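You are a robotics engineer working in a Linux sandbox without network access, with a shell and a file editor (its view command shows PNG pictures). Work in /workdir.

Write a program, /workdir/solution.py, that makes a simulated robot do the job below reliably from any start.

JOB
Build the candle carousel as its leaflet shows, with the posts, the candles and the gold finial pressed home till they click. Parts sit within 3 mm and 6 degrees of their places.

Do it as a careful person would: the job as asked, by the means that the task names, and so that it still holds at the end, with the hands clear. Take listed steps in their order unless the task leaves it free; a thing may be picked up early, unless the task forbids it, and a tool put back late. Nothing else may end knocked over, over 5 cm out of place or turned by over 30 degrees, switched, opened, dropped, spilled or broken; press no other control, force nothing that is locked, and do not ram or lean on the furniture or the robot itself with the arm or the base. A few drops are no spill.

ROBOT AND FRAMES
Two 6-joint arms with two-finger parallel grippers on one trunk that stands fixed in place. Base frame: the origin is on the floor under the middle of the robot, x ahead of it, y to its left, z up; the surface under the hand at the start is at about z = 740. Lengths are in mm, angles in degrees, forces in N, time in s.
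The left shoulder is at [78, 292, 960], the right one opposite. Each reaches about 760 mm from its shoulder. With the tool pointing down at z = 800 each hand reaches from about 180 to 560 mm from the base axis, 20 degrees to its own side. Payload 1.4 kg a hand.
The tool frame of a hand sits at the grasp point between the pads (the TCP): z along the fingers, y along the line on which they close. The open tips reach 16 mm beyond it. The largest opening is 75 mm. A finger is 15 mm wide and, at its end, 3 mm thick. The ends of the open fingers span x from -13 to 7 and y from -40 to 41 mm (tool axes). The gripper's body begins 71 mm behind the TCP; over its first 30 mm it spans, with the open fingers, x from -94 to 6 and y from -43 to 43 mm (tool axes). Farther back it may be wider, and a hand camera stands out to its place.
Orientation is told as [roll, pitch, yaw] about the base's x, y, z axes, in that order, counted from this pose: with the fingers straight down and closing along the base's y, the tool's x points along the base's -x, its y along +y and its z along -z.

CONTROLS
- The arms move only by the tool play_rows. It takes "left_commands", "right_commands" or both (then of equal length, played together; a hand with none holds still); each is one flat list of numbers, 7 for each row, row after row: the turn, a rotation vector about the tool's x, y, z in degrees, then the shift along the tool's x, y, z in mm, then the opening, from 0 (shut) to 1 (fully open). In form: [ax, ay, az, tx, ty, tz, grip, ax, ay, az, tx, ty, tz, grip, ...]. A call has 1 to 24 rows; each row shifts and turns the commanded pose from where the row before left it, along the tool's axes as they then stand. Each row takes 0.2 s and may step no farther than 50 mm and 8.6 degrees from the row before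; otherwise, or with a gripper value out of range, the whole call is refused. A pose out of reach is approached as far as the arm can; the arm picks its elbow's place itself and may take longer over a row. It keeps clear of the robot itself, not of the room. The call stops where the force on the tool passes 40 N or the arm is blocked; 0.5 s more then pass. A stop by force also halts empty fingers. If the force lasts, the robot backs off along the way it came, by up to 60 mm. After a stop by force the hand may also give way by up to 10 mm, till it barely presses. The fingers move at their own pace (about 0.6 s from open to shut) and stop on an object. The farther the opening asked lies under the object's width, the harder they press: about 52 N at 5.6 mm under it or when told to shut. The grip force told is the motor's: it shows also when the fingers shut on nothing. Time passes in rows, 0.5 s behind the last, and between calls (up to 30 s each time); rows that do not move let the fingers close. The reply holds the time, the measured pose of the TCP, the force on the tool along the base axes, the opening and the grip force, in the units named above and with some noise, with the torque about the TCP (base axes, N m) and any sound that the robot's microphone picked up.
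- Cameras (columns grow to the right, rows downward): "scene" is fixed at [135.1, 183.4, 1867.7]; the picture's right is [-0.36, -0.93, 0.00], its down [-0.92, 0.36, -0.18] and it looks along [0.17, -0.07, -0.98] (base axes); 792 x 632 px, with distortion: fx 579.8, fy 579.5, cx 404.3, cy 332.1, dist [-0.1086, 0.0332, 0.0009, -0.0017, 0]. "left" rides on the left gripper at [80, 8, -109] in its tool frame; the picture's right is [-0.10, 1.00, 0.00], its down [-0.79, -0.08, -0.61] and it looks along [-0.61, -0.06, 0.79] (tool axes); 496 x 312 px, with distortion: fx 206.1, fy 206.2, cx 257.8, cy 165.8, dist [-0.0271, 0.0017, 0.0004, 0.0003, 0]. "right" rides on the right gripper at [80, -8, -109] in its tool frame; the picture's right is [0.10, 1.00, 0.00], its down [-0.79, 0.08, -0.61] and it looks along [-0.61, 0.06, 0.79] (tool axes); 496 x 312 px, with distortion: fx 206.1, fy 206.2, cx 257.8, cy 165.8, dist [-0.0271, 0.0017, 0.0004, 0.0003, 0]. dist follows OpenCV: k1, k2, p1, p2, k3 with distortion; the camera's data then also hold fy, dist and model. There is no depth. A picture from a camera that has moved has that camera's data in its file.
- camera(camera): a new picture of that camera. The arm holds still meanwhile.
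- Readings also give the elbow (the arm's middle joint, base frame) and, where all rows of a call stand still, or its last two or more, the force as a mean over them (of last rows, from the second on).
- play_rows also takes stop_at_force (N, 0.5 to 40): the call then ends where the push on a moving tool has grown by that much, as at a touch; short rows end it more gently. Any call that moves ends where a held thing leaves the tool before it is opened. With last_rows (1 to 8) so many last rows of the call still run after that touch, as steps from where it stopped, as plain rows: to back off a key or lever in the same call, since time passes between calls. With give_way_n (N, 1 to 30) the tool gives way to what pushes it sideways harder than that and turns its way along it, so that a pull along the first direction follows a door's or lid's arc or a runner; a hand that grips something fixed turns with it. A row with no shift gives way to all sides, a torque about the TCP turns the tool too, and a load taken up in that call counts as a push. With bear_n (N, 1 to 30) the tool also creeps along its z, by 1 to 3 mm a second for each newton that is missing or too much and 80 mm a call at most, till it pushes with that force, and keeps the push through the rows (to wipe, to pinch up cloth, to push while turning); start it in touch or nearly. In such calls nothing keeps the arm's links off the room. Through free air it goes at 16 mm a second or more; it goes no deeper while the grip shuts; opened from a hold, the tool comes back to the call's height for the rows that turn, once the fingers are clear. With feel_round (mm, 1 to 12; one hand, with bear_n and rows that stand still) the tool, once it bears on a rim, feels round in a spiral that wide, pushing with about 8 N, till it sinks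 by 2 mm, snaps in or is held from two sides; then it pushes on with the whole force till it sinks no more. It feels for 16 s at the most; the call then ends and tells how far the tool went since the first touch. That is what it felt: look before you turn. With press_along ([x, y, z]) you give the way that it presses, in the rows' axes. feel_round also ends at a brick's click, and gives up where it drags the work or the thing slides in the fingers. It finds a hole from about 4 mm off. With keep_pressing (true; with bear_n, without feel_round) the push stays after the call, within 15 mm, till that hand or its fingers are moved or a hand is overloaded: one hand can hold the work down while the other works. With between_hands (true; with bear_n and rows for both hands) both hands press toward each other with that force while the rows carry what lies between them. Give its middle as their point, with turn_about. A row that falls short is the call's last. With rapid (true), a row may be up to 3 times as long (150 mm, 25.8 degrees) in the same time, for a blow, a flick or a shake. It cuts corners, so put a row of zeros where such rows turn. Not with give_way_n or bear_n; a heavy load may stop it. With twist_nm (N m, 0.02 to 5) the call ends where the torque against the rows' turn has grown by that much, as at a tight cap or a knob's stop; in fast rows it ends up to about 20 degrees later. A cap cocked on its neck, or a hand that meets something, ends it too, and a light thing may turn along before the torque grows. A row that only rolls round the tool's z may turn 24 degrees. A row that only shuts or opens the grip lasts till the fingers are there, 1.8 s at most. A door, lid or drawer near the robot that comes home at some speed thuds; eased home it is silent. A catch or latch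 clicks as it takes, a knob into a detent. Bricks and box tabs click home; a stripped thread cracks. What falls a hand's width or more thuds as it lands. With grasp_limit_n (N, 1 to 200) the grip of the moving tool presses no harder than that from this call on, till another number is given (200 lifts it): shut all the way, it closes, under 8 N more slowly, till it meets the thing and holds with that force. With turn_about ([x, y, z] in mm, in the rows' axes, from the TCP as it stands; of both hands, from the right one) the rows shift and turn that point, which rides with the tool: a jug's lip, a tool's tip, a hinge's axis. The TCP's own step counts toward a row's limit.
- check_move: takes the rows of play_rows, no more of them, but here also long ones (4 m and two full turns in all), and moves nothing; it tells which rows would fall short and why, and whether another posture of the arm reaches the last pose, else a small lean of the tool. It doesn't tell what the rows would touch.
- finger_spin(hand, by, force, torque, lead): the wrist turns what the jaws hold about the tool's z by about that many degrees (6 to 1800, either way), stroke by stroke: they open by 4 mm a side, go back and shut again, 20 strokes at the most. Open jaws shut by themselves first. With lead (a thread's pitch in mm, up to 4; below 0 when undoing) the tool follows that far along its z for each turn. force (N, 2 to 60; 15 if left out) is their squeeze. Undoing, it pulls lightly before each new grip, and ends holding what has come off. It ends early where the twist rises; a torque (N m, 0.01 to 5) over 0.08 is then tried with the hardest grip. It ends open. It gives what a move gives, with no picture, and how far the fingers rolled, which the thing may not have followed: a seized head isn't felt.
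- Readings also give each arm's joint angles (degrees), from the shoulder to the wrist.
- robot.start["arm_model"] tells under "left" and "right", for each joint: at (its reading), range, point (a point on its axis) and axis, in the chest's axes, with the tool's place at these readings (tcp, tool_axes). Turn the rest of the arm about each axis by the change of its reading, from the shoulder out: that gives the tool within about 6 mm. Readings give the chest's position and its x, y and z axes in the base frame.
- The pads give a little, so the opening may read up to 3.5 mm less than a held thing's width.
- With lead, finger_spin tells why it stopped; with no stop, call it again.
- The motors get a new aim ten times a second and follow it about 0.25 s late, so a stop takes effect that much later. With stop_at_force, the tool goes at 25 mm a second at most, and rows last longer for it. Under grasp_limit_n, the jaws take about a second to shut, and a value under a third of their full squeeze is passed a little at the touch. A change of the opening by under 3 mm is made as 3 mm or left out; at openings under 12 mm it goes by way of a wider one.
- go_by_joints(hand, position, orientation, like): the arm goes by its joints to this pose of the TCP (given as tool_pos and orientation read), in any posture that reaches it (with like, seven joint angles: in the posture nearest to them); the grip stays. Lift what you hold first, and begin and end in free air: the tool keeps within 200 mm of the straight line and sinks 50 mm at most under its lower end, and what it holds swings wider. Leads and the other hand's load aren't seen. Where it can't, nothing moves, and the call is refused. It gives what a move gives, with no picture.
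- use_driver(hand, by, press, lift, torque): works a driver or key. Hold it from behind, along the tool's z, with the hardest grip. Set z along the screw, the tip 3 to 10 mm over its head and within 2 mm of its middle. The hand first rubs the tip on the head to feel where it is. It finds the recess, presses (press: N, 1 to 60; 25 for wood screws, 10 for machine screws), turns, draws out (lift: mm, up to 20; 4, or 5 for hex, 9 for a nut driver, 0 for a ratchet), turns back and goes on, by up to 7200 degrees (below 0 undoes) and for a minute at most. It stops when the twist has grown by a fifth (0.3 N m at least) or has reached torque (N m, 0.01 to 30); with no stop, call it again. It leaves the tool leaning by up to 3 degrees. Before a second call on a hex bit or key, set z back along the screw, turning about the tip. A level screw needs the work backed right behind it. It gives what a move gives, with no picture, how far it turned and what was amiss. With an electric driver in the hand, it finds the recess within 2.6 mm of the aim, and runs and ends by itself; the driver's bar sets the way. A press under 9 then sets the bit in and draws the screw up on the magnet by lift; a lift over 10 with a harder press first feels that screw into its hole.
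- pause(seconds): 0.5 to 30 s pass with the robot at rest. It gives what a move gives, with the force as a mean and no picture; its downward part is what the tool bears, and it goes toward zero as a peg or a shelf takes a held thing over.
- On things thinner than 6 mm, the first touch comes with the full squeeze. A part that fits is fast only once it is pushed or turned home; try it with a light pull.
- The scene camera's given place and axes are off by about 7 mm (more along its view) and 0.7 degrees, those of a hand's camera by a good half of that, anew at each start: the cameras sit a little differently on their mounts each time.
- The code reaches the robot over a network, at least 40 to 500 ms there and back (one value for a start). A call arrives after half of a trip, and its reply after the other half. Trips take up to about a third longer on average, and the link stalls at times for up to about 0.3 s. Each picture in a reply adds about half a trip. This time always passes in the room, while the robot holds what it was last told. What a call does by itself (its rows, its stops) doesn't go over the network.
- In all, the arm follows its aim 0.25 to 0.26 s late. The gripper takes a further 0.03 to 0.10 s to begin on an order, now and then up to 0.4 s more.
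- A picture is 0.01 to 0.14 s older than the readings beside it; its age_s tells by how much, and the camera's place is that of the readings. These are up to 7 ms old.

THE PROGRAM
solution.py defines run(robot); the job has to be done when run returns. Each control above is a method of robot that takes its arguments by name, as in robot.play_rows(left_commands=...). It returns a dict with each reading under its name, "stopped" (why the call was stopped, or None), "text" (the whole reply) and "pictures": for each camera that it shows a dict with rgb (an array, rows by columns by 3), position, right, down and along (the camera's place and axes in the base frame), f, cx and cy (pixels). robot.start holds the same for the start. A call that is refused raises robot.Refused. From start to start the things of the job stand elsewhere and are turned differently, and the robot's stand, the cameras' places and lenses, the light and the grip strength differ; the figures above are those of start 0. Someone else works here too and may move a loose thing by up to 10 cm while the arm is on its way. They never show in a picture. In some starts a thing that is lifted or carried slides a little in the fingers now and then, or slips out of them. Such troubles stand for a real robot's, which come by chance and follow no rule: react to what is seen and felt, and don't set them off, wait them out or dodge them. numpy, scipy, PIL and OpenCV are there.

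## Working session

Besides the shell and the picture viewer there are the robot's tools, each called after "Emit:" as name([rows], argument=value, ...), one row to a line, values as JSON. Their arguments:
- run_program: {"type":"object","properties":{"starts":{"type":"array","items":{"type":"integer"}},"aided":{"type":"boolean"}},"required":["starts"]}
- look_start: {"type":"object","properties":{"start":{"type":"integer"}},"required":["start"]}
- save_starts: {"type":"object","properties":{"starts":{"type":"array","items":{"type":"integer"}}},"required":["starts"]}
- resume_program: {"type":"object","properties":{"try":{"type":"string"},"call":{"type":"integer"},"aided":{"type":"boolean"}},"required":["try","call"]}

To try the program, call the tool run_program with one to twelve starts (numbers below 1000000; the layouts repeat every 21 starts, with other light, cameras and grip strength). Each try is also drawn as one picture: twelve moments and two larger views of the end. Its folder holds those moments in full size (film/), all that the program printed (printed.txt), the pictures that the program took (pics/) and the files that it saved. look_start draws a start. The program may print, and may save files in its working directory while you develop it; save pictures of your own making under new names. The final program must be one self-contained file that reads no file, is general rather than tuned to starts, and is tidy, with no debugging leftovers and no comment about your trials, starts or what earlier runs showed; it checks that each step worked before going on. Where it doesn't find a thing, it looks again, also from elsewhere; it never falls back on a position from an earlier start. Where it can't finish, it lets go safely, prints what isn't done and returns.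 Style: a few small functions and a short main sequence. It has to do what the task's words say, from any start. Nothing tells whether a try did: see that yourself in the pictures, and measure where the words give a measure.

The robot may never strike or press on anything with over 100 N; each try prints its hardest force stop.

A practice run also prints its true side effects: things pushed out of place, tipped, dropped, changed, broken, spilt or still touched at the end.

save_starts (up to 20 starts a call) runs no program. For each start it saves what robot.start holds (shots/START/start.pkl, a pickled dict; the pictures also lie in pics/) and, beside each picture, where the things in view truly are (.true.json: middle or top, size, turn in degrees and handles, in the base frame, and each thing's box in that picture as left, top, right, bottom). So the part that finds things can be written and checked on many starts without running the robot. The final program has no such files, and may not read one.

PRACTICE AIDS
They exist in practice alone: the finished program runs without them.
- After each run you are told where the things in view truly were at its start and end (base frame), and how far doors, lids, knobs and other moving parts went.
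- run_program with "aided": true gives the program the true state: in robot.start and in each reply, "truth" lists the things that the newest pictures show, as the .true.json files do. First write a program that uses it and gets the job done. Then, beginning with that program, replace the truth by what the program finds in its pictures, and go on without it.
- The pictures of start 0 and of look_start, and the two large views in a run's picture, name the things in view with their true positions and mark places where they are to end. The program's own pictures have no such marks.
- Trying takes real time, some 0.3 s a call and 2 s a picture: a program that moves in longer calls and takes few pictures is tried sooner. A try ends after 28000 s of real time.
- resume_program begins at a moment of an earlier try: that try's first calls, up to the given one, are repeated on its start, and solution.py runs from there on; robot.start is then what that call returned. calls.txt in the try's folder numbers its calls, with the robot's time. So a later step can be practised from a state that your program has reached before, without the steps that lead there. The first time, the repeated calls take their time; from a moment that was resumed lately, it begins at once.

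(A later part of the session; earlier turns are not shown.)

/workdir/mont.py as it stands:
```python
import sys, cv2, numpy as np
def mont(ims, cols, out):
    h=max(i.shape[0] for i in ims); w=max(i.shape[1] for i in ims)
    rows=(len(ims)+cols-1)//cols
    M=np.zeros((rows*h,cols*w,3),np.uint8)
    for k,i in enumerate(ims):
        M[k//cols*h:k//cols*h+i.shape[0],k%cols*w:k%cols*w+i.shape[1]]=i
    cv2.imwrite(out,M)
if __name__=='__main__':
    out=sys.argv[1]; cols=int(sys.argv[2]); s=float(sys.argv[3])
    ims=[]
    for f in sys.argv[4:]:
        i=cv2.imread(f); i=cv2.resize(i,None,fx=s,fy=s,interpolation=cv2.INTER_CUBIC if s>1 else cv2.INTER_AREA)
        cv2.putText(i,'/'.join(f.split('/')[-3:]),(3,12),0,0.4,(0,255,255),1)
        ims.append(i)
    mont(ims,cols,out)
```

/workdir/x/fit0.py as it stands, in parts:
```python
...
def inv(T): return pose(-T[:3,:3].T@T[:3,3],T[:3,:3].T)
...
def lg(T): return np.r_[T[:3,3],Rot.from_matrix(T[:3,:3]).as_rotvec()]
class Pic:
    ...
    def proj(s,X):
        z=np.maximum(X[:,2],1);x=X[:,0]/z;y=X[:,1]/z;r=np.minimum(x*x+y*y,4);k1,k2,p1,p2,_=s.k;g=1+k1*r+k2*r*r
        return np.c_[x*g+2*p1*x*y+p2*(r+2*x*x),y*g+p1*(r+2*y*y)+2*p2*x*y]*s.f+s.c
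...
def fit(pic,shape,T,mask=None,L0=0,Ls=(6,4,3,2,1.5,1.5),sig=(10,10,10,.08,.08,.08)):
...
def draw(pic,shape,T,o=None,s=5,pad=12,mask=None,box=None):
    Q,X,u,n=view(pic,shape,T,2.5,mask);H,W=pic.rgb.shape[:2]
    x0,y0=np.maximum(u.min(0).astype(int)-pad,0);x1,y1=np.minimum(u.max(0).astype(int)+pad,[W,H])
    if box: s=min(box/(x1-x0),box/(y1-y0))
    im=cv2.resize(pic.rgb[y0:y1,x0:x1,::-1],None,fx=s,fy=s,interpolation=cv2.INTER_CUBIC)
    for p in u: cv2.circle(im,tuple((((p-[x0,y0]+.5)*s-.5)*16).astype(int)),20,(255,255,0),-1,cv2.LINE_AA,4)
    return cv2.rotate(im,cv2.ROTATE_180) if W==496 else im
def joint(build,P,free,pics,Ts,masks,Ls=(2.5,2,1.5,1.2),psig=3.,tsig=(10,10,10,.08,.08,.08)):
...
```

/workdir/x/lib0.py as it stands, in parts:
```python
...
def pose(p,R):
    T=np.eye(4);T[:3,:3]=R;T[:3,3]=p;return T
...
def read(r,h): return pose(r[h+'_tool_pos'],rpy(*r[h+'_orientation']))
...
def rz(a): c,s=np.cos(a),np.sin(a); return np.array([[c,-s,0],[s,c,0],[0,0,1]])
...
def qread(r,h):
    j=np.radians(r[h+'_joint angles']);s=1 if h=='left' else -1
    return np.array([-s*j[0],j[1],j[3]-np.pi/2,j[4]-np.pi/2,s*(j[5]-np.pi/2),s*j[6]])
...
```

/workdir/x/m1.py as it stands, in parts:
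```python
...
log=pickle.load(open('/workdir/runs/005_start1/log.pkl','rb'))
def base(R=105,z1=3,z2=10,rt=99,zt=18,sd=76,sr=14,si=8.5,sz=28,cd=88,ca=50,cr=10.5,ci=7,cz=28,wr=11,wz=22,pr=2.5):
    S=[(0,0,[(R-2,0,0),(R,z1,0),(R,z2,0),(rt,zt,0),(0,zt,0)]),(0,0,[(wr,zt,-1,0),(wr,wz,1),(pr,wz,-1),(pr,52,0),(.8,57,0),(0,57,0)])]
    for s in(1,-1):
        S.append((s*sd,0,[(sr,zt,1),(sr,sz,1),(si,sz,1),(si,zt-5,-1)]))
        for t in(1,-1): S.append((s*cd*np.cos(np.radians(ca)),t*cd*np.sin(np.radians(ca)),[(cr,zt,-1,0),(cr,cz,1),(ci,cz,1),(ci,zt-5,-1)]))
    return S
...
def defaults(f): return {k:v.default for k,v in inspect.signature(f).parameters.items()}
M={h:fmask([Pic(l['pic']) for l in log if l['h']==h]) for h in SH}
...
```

View /workdir/v/a.png

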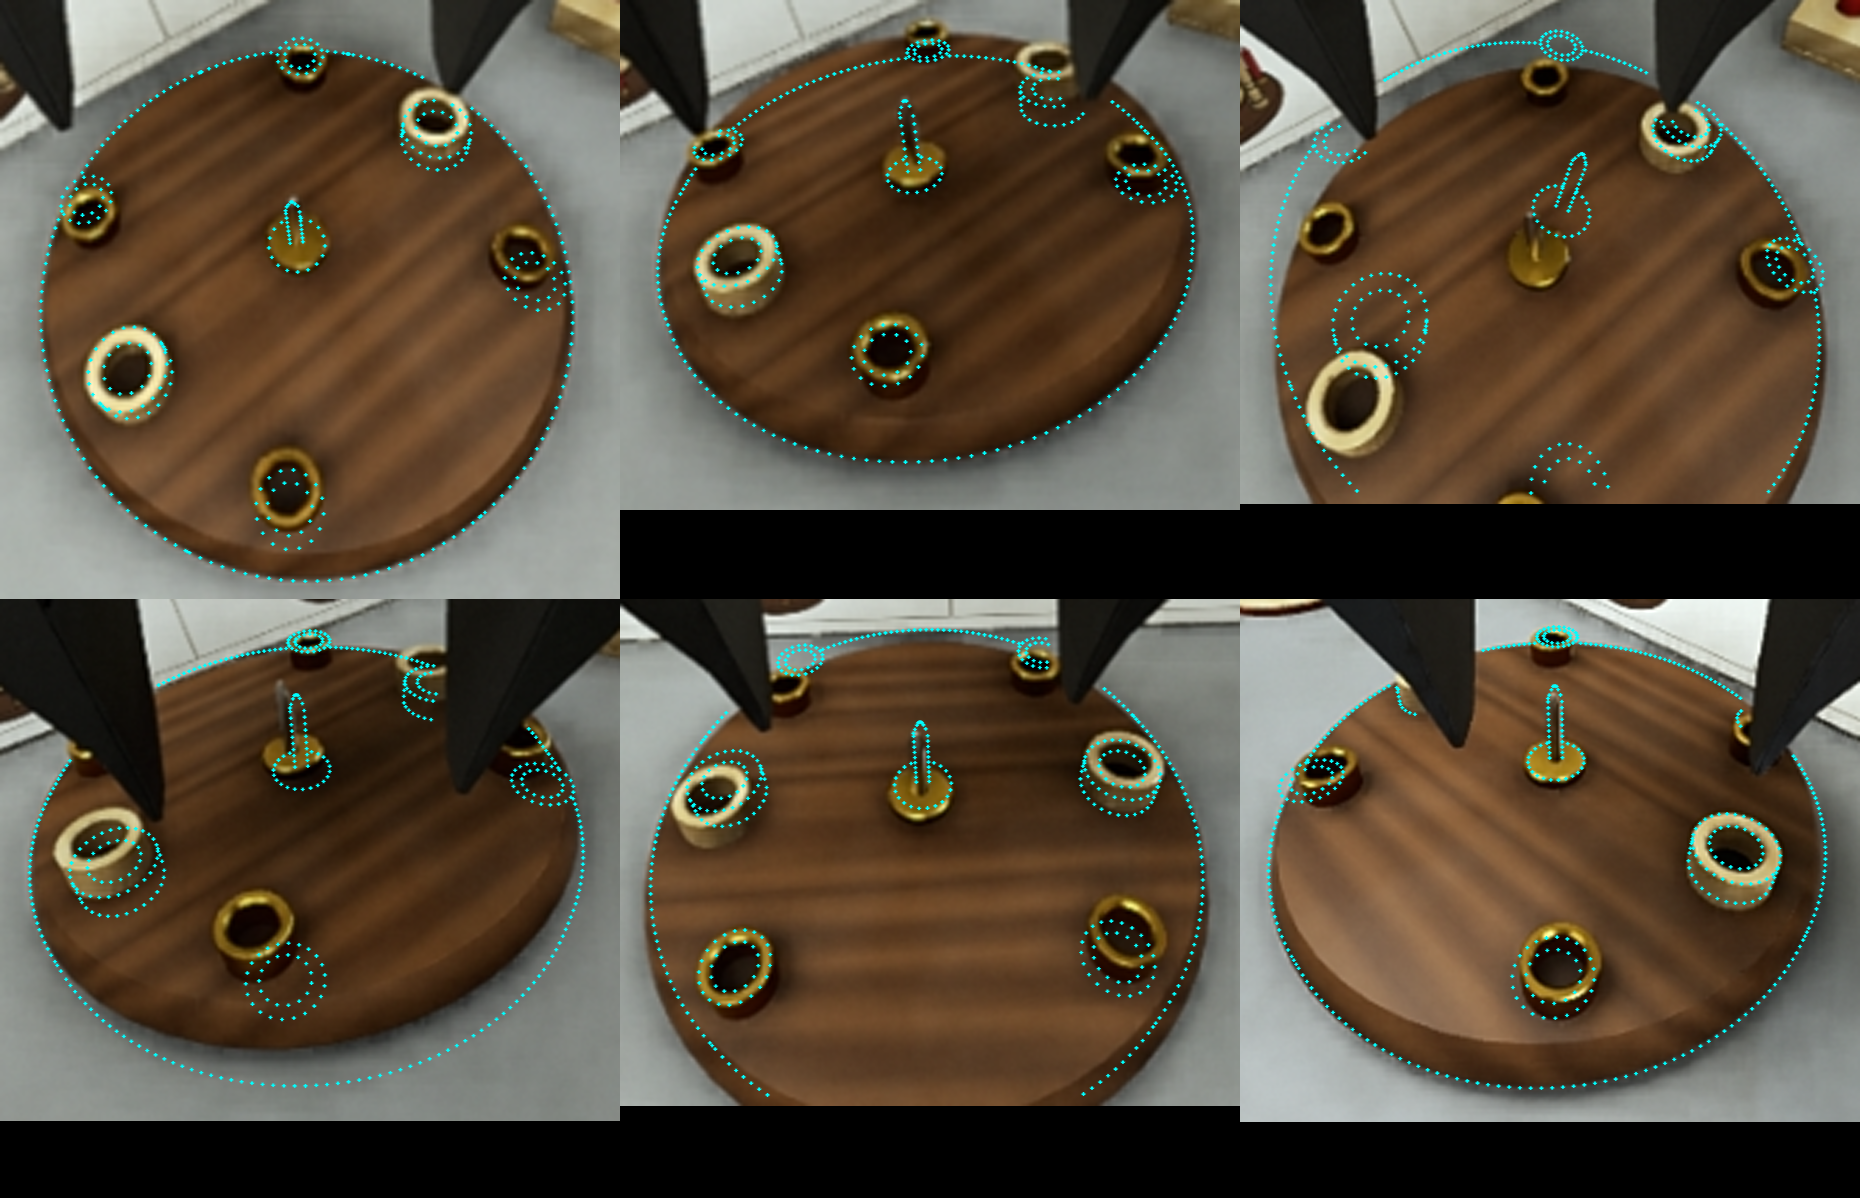

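```bash
cd /workdir; cat > x/m2.py <<'E'
from m1 import *
import json
def truth(s):
    th={}
    for c in ('scene','left','right'):
        for t in json.load(open(f'/workdir/shots/{s}/pics/000_{c}.true.json'))['things']: th[(t['name'],tuple(t['centre']))]=t
    return list(th.values())
def scene(s): return Pic(pickle.load(open(f'/workdir/shots/{s}/start.pkl','rb'))['pictures']['scene'])
if __name__=='__main__':
    P=defaults(base);P['ca']=45;P['cd']=86
    pics=[];Ts=[]
    for s in (1,3,15,17,18,6):
        p=scene(s);t=[t for t in truth(s) if t['name']=='carousel base'][0]
        T,o=fit(p,base(**P),inv(p.T)@pose(t['centre'][:2]+[740],rz(np.radians(t['yaw']))),L0=18,Ls=(3,2,2),sig=(10,10,10,.01,.01,.01))
        pics.append(p);Ts.append(T)
    P,Ts=joint(base,P,'sd sr si sz cd ca cr ci cz wr wz zt'.split(),pics,Ts,[None]*6,Ls=(3,3,2,1.5),tsig=(10,10,10,.01,.01,.01))
    TB=pose([507,104,740],rz(np.radians(-86)));masks=[None]*6
    idx=[3,4,5,6,7,8,9,10,11,12]+list(range(21,28))
    for i in idx:
        l=log[i];p=Pic(l['pic']);T0=inv(p.T)@TB
        T,o=fit(p,base(**P),T0,M[l['h']],L0=25,sig=(5,5,5,.03,.03,.03))
        pics.append(p);Ts.append(T);masks.append(M[l['h']])
    P,Ts=joint(base,P,'z1 z2 rt zt sd sr si sz cd ca cr ci cz wr wz pr'.split(),pics,Ts,masks,Ls=(3,2,1.5))
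    ims=[]
    for i,p,T in zip(idx,pics[6:],Ts[6:]):
        l=log[i];Tt=read(l['read'],l['h']);E=inv(Tt)@TB@inv(T)@inv(p.T)@Tt;print(i,l['h'],np.degrees(qread(l['read'],l['h'])).round(),lg(E)[:3].round(1),np.degrees(lg(E)[3:]).round(1))
        if i in (3,4,8,9,10,25): ims.append(draw(p,base(**P),T,box=500,mask=M[l['h']]))
    mont(ims,3,'/workdir/v/a.png');pickle.dump((P,idx,Ts[6:]),open('/workdir/x/basefit.pkl','wb'))
E
time python3 x/m2.py
```

```text
med res 0.151 {'sd': 77.27, 'sr': 13.8, 'si': 9.04, 'sz': 31.2, 'cd': 85.69, 'ca': 46.02, 'cr': 8.78, 'ci': 8.71, 'cz': 28.53, 'wr': 10.88, 'wz': 21.89, 'zt': 18.63}
med res 0.185 {'z1': 6.84, 'z2': 9.73, 'rt': 99.38, 'zt': 20.39, 'sd': 77.15, 'sr': 13.78, 'si': 9.08, 'sz': 33.25, 'cd': 85.1, 'ca': 45.91, 'cr': 8.73, 'ci': 8.73, 'cz': 30.53, 'wr': 11.75, 'wz': 24.88, 'pr': 2.22}
3 left [-22.  55. -52.  -3.  -0.  -3.] [-11.9  -4.2  -7.8] [-4.2 -5.3  4.9]
4 left [-22.  20.  12. -51.  -1.  -3.] [-10.    4.4 -11.1] [-0.  -3.3  2. ]
5 left [-21.  11.  38. -83.  -2.  -3.] [-15.1  -4.  -10. ] [-3.  -2.3  1.6]
6 left [-29.  21.   9. -48.   9.  28.] [-4.2 -6.2 -6.2] [-1.2 -5.5  4.2]
7 left [-35.  29.  -4. -36.  17.  58.] [ 1.4 -6.3 -6.9] [ 1.6 -5.8  3.8]
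8 left [-23.  69. -63.  -4.   0.  -1.] [-1.7 20.3 -9.5] [  6.1 -12.6   4.6]
9 left [-23.  35.   2. -57.  -0.  -2.] [10.9  1.3  6.7] [1.1 8.8 0.2]
10 left [-23.  27.  25. -86.  -1.  -2.] [-11.4  -6.5 -12.2] [-2.4 -3.5  2.5]
11 left [-20.  34.   1. -54.  -8. -23.] [ -9.9   1.2 -11.3] [-1.9 -4.2  1.9]
12 left [-24.  45. -20. -33.   6.  34.] [ 3.1 -6.2 -5.4] [-0.8 -3.9  0.1]
21 right [ 41.  44. -28. -36.  -1.  -2.] [ 4.3 -9.7 11.2] [1.5 4.1 3.1]
22 right [ 42.  32.   8. -74.  -1.  -2.] [  7.8 -10.   13.1] [1.5 3.9 2.8]
23 right [ 47.  49. -36. -31. -10. -30.] [ -1.9 -12.7  14.2] [2.9 2.7 2.3]
24 right [ 35.  53. -45. -26.  11.  33.] [ 9.4 -0.2  9.6] [-0.8  3.9  3.6]
25 right [ 41.  66. -56. -31.  -0.  -1.] [  8.  -10.6  10.7] [1.4 4.1 3. ]
26 right [ 42.  48. -11. -71.  -1.  -2.] [-8.4 -8.8  4.6] [1.4 1.3 1.7]
27 right [ 38.  49. -21. -57.  11.  19.] [ 9.9 -4.   9.8] [0.2 4.2 3.4]
real	0m22.785s
user	0m29.380s
sys	0m0.453s
```

View /workdir/v/a.png

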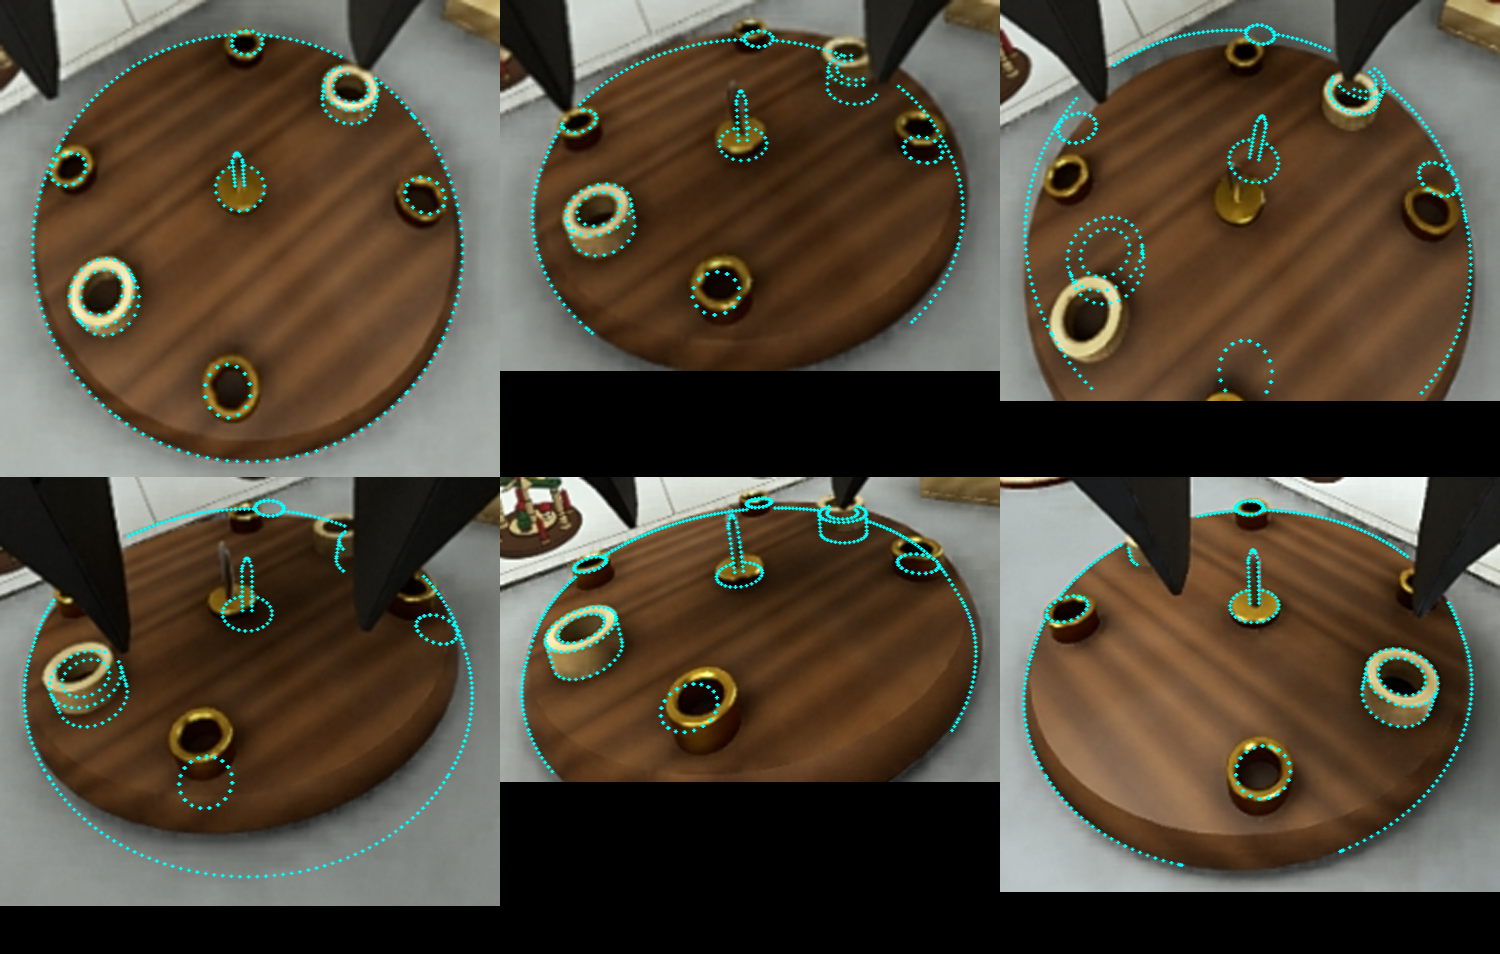

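```bash
cd /workdir; cat > x/col.py <<'E'
from m2 import *
np.set_printoptions(precision=2,suppress=True,linewidth=160)
G={c:[] for c in('scene','left','right')};C={}
for s in range(40):
    d=pickle.load(open(f'/workdir/shots/{s}/start.pkl','rb'))
    for c in G:
        p=Pic(d['pictures'][c]);H,W=p.rgb.shape[:2]
        X=np.array([(x,y,740) for x in range(220,620,10) for y in range(-450,550,10)],float);Xc=ap(inv(p.T),X);u=p.proj(Xc)
        ok=(Xc[:,2]>50)&(u[:,0]>0)&(u[:,0]<W-1)&(u[:,1]>0)&(u[:,1]<H-1)
        v=p.rgb[u[ok,1].astype(int),u[ok,0].astype(int)].astype(float);v=v[(v.max(1)>90)&(np.ptp(v,axis=1)<.22*v.max(1))]
        if len(v)<30: continue
        g=np.median(v,0);G[c].append(g)
        for t in json.load(open(f'/workdir/shots/{s}/pics/000_{c}.true.json'))['things']:
            b=np.maximum(t['box'],0);v=p.rgb[b[1]:b[3],b[0]:b[2]].reshape(-1,3)/g
            v=v[(np.ptp(v,axis=1)>.25*v.max(1))&(v.max(1)>.2)]
            C.setdefault(t['name'],[]).append(v[np.random.permutation(len(v))[:150]])
for c in G:
    g=np.array(G[c]);print(c,len(g),np.percentile(g[:,1],[0,50,100]),np.percentile(g[:,0]/g[:,1],[0,50,100]),np.percentile(g[:,2]/g[:,1],[0,50,100]))
ims=[]
for k,v in C.items():
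    v=np.concatenate(v);hsv=cv2.cvtColor(v[None].astype(np.float32),cv2.COLOR_RGB2HSV)[0];h=(hsv[:,0]+60)%360-60
    im=np.full((300,560,3),255,np.uint8)
    for x in range(-20,160,10): cv2.line(im,((x+20)*2,0),((x+20)*2,300),(200,200,200) if x else (0,0,0))
    for y in range(0,300,30): cv2.line(im,(0,y),(560,y),(220,220,220))
    for a,b,c,col in zip(h,hsv[:,1],hsv[:,2],v):
        col=tuple(int(x) for x in np.clip(col[::-1]*160,0,255))
        if a<160: cv2.circle(im,(int((a+20)*2),int(300-b*300)),1,col,-1)
        cv2.circle(im,(int(360+c*120),int(300-b*300)),1,col,-1)
    cv2.line(im,(480,0),(480,300),(0,0,0));cv2.putText(im,k,(5,290),0,.5,(0,0,0));ims.append(im)
mont([i for i,k in zip(ims,C) if 'leaflet' not in k and 'block' not in k],3,'/workdir/v/a.png')
E
python3 x/col.py
```

```text
Traceback (most recent call last):
  File "/workdir/x/col.py", line 14, in <module>
    b=np.maximum(t['box'],0);v=p.rgb[b[1]:b[3],b[0]:b[2]].reshape(-1,3)/g
                 ~^^^^^^^
KeyError: 'box'
```

View /workdir/v/a.png

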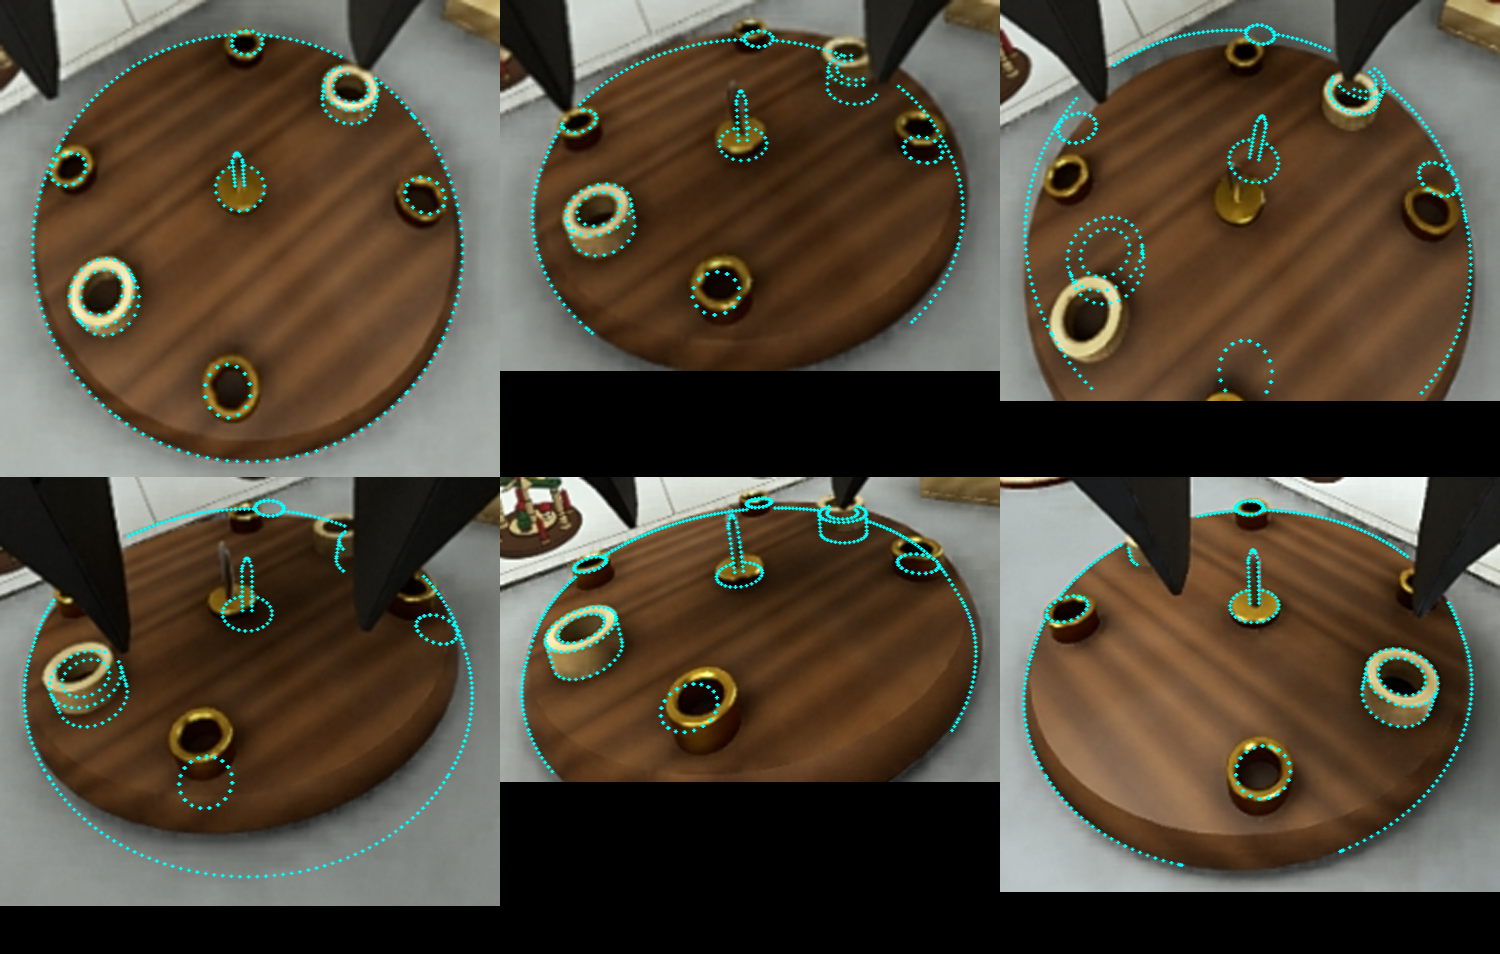

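```bash
cd /workdir; sed -i "s/            b=np.maximum(t\['box'\],0)/            if 'box' not in t: continue\n            b=np.maximum(t['box'],0)/; s#v/a.png#v/col.png#" x/col.py; python3 x/col.py
```

```text
scene 40 [152.  169.5 206. ] [0.95 1.02 1.1 ] [0.9  0.95 0.99]
left 40 [140.  170.5 208. ] [0.95 1.02 1.14] [0.89 0.94 0.99]
right 40 [126.  172.5 225. ] [0.96 1.02 1.06] [0.89 0.94 0.99]
```

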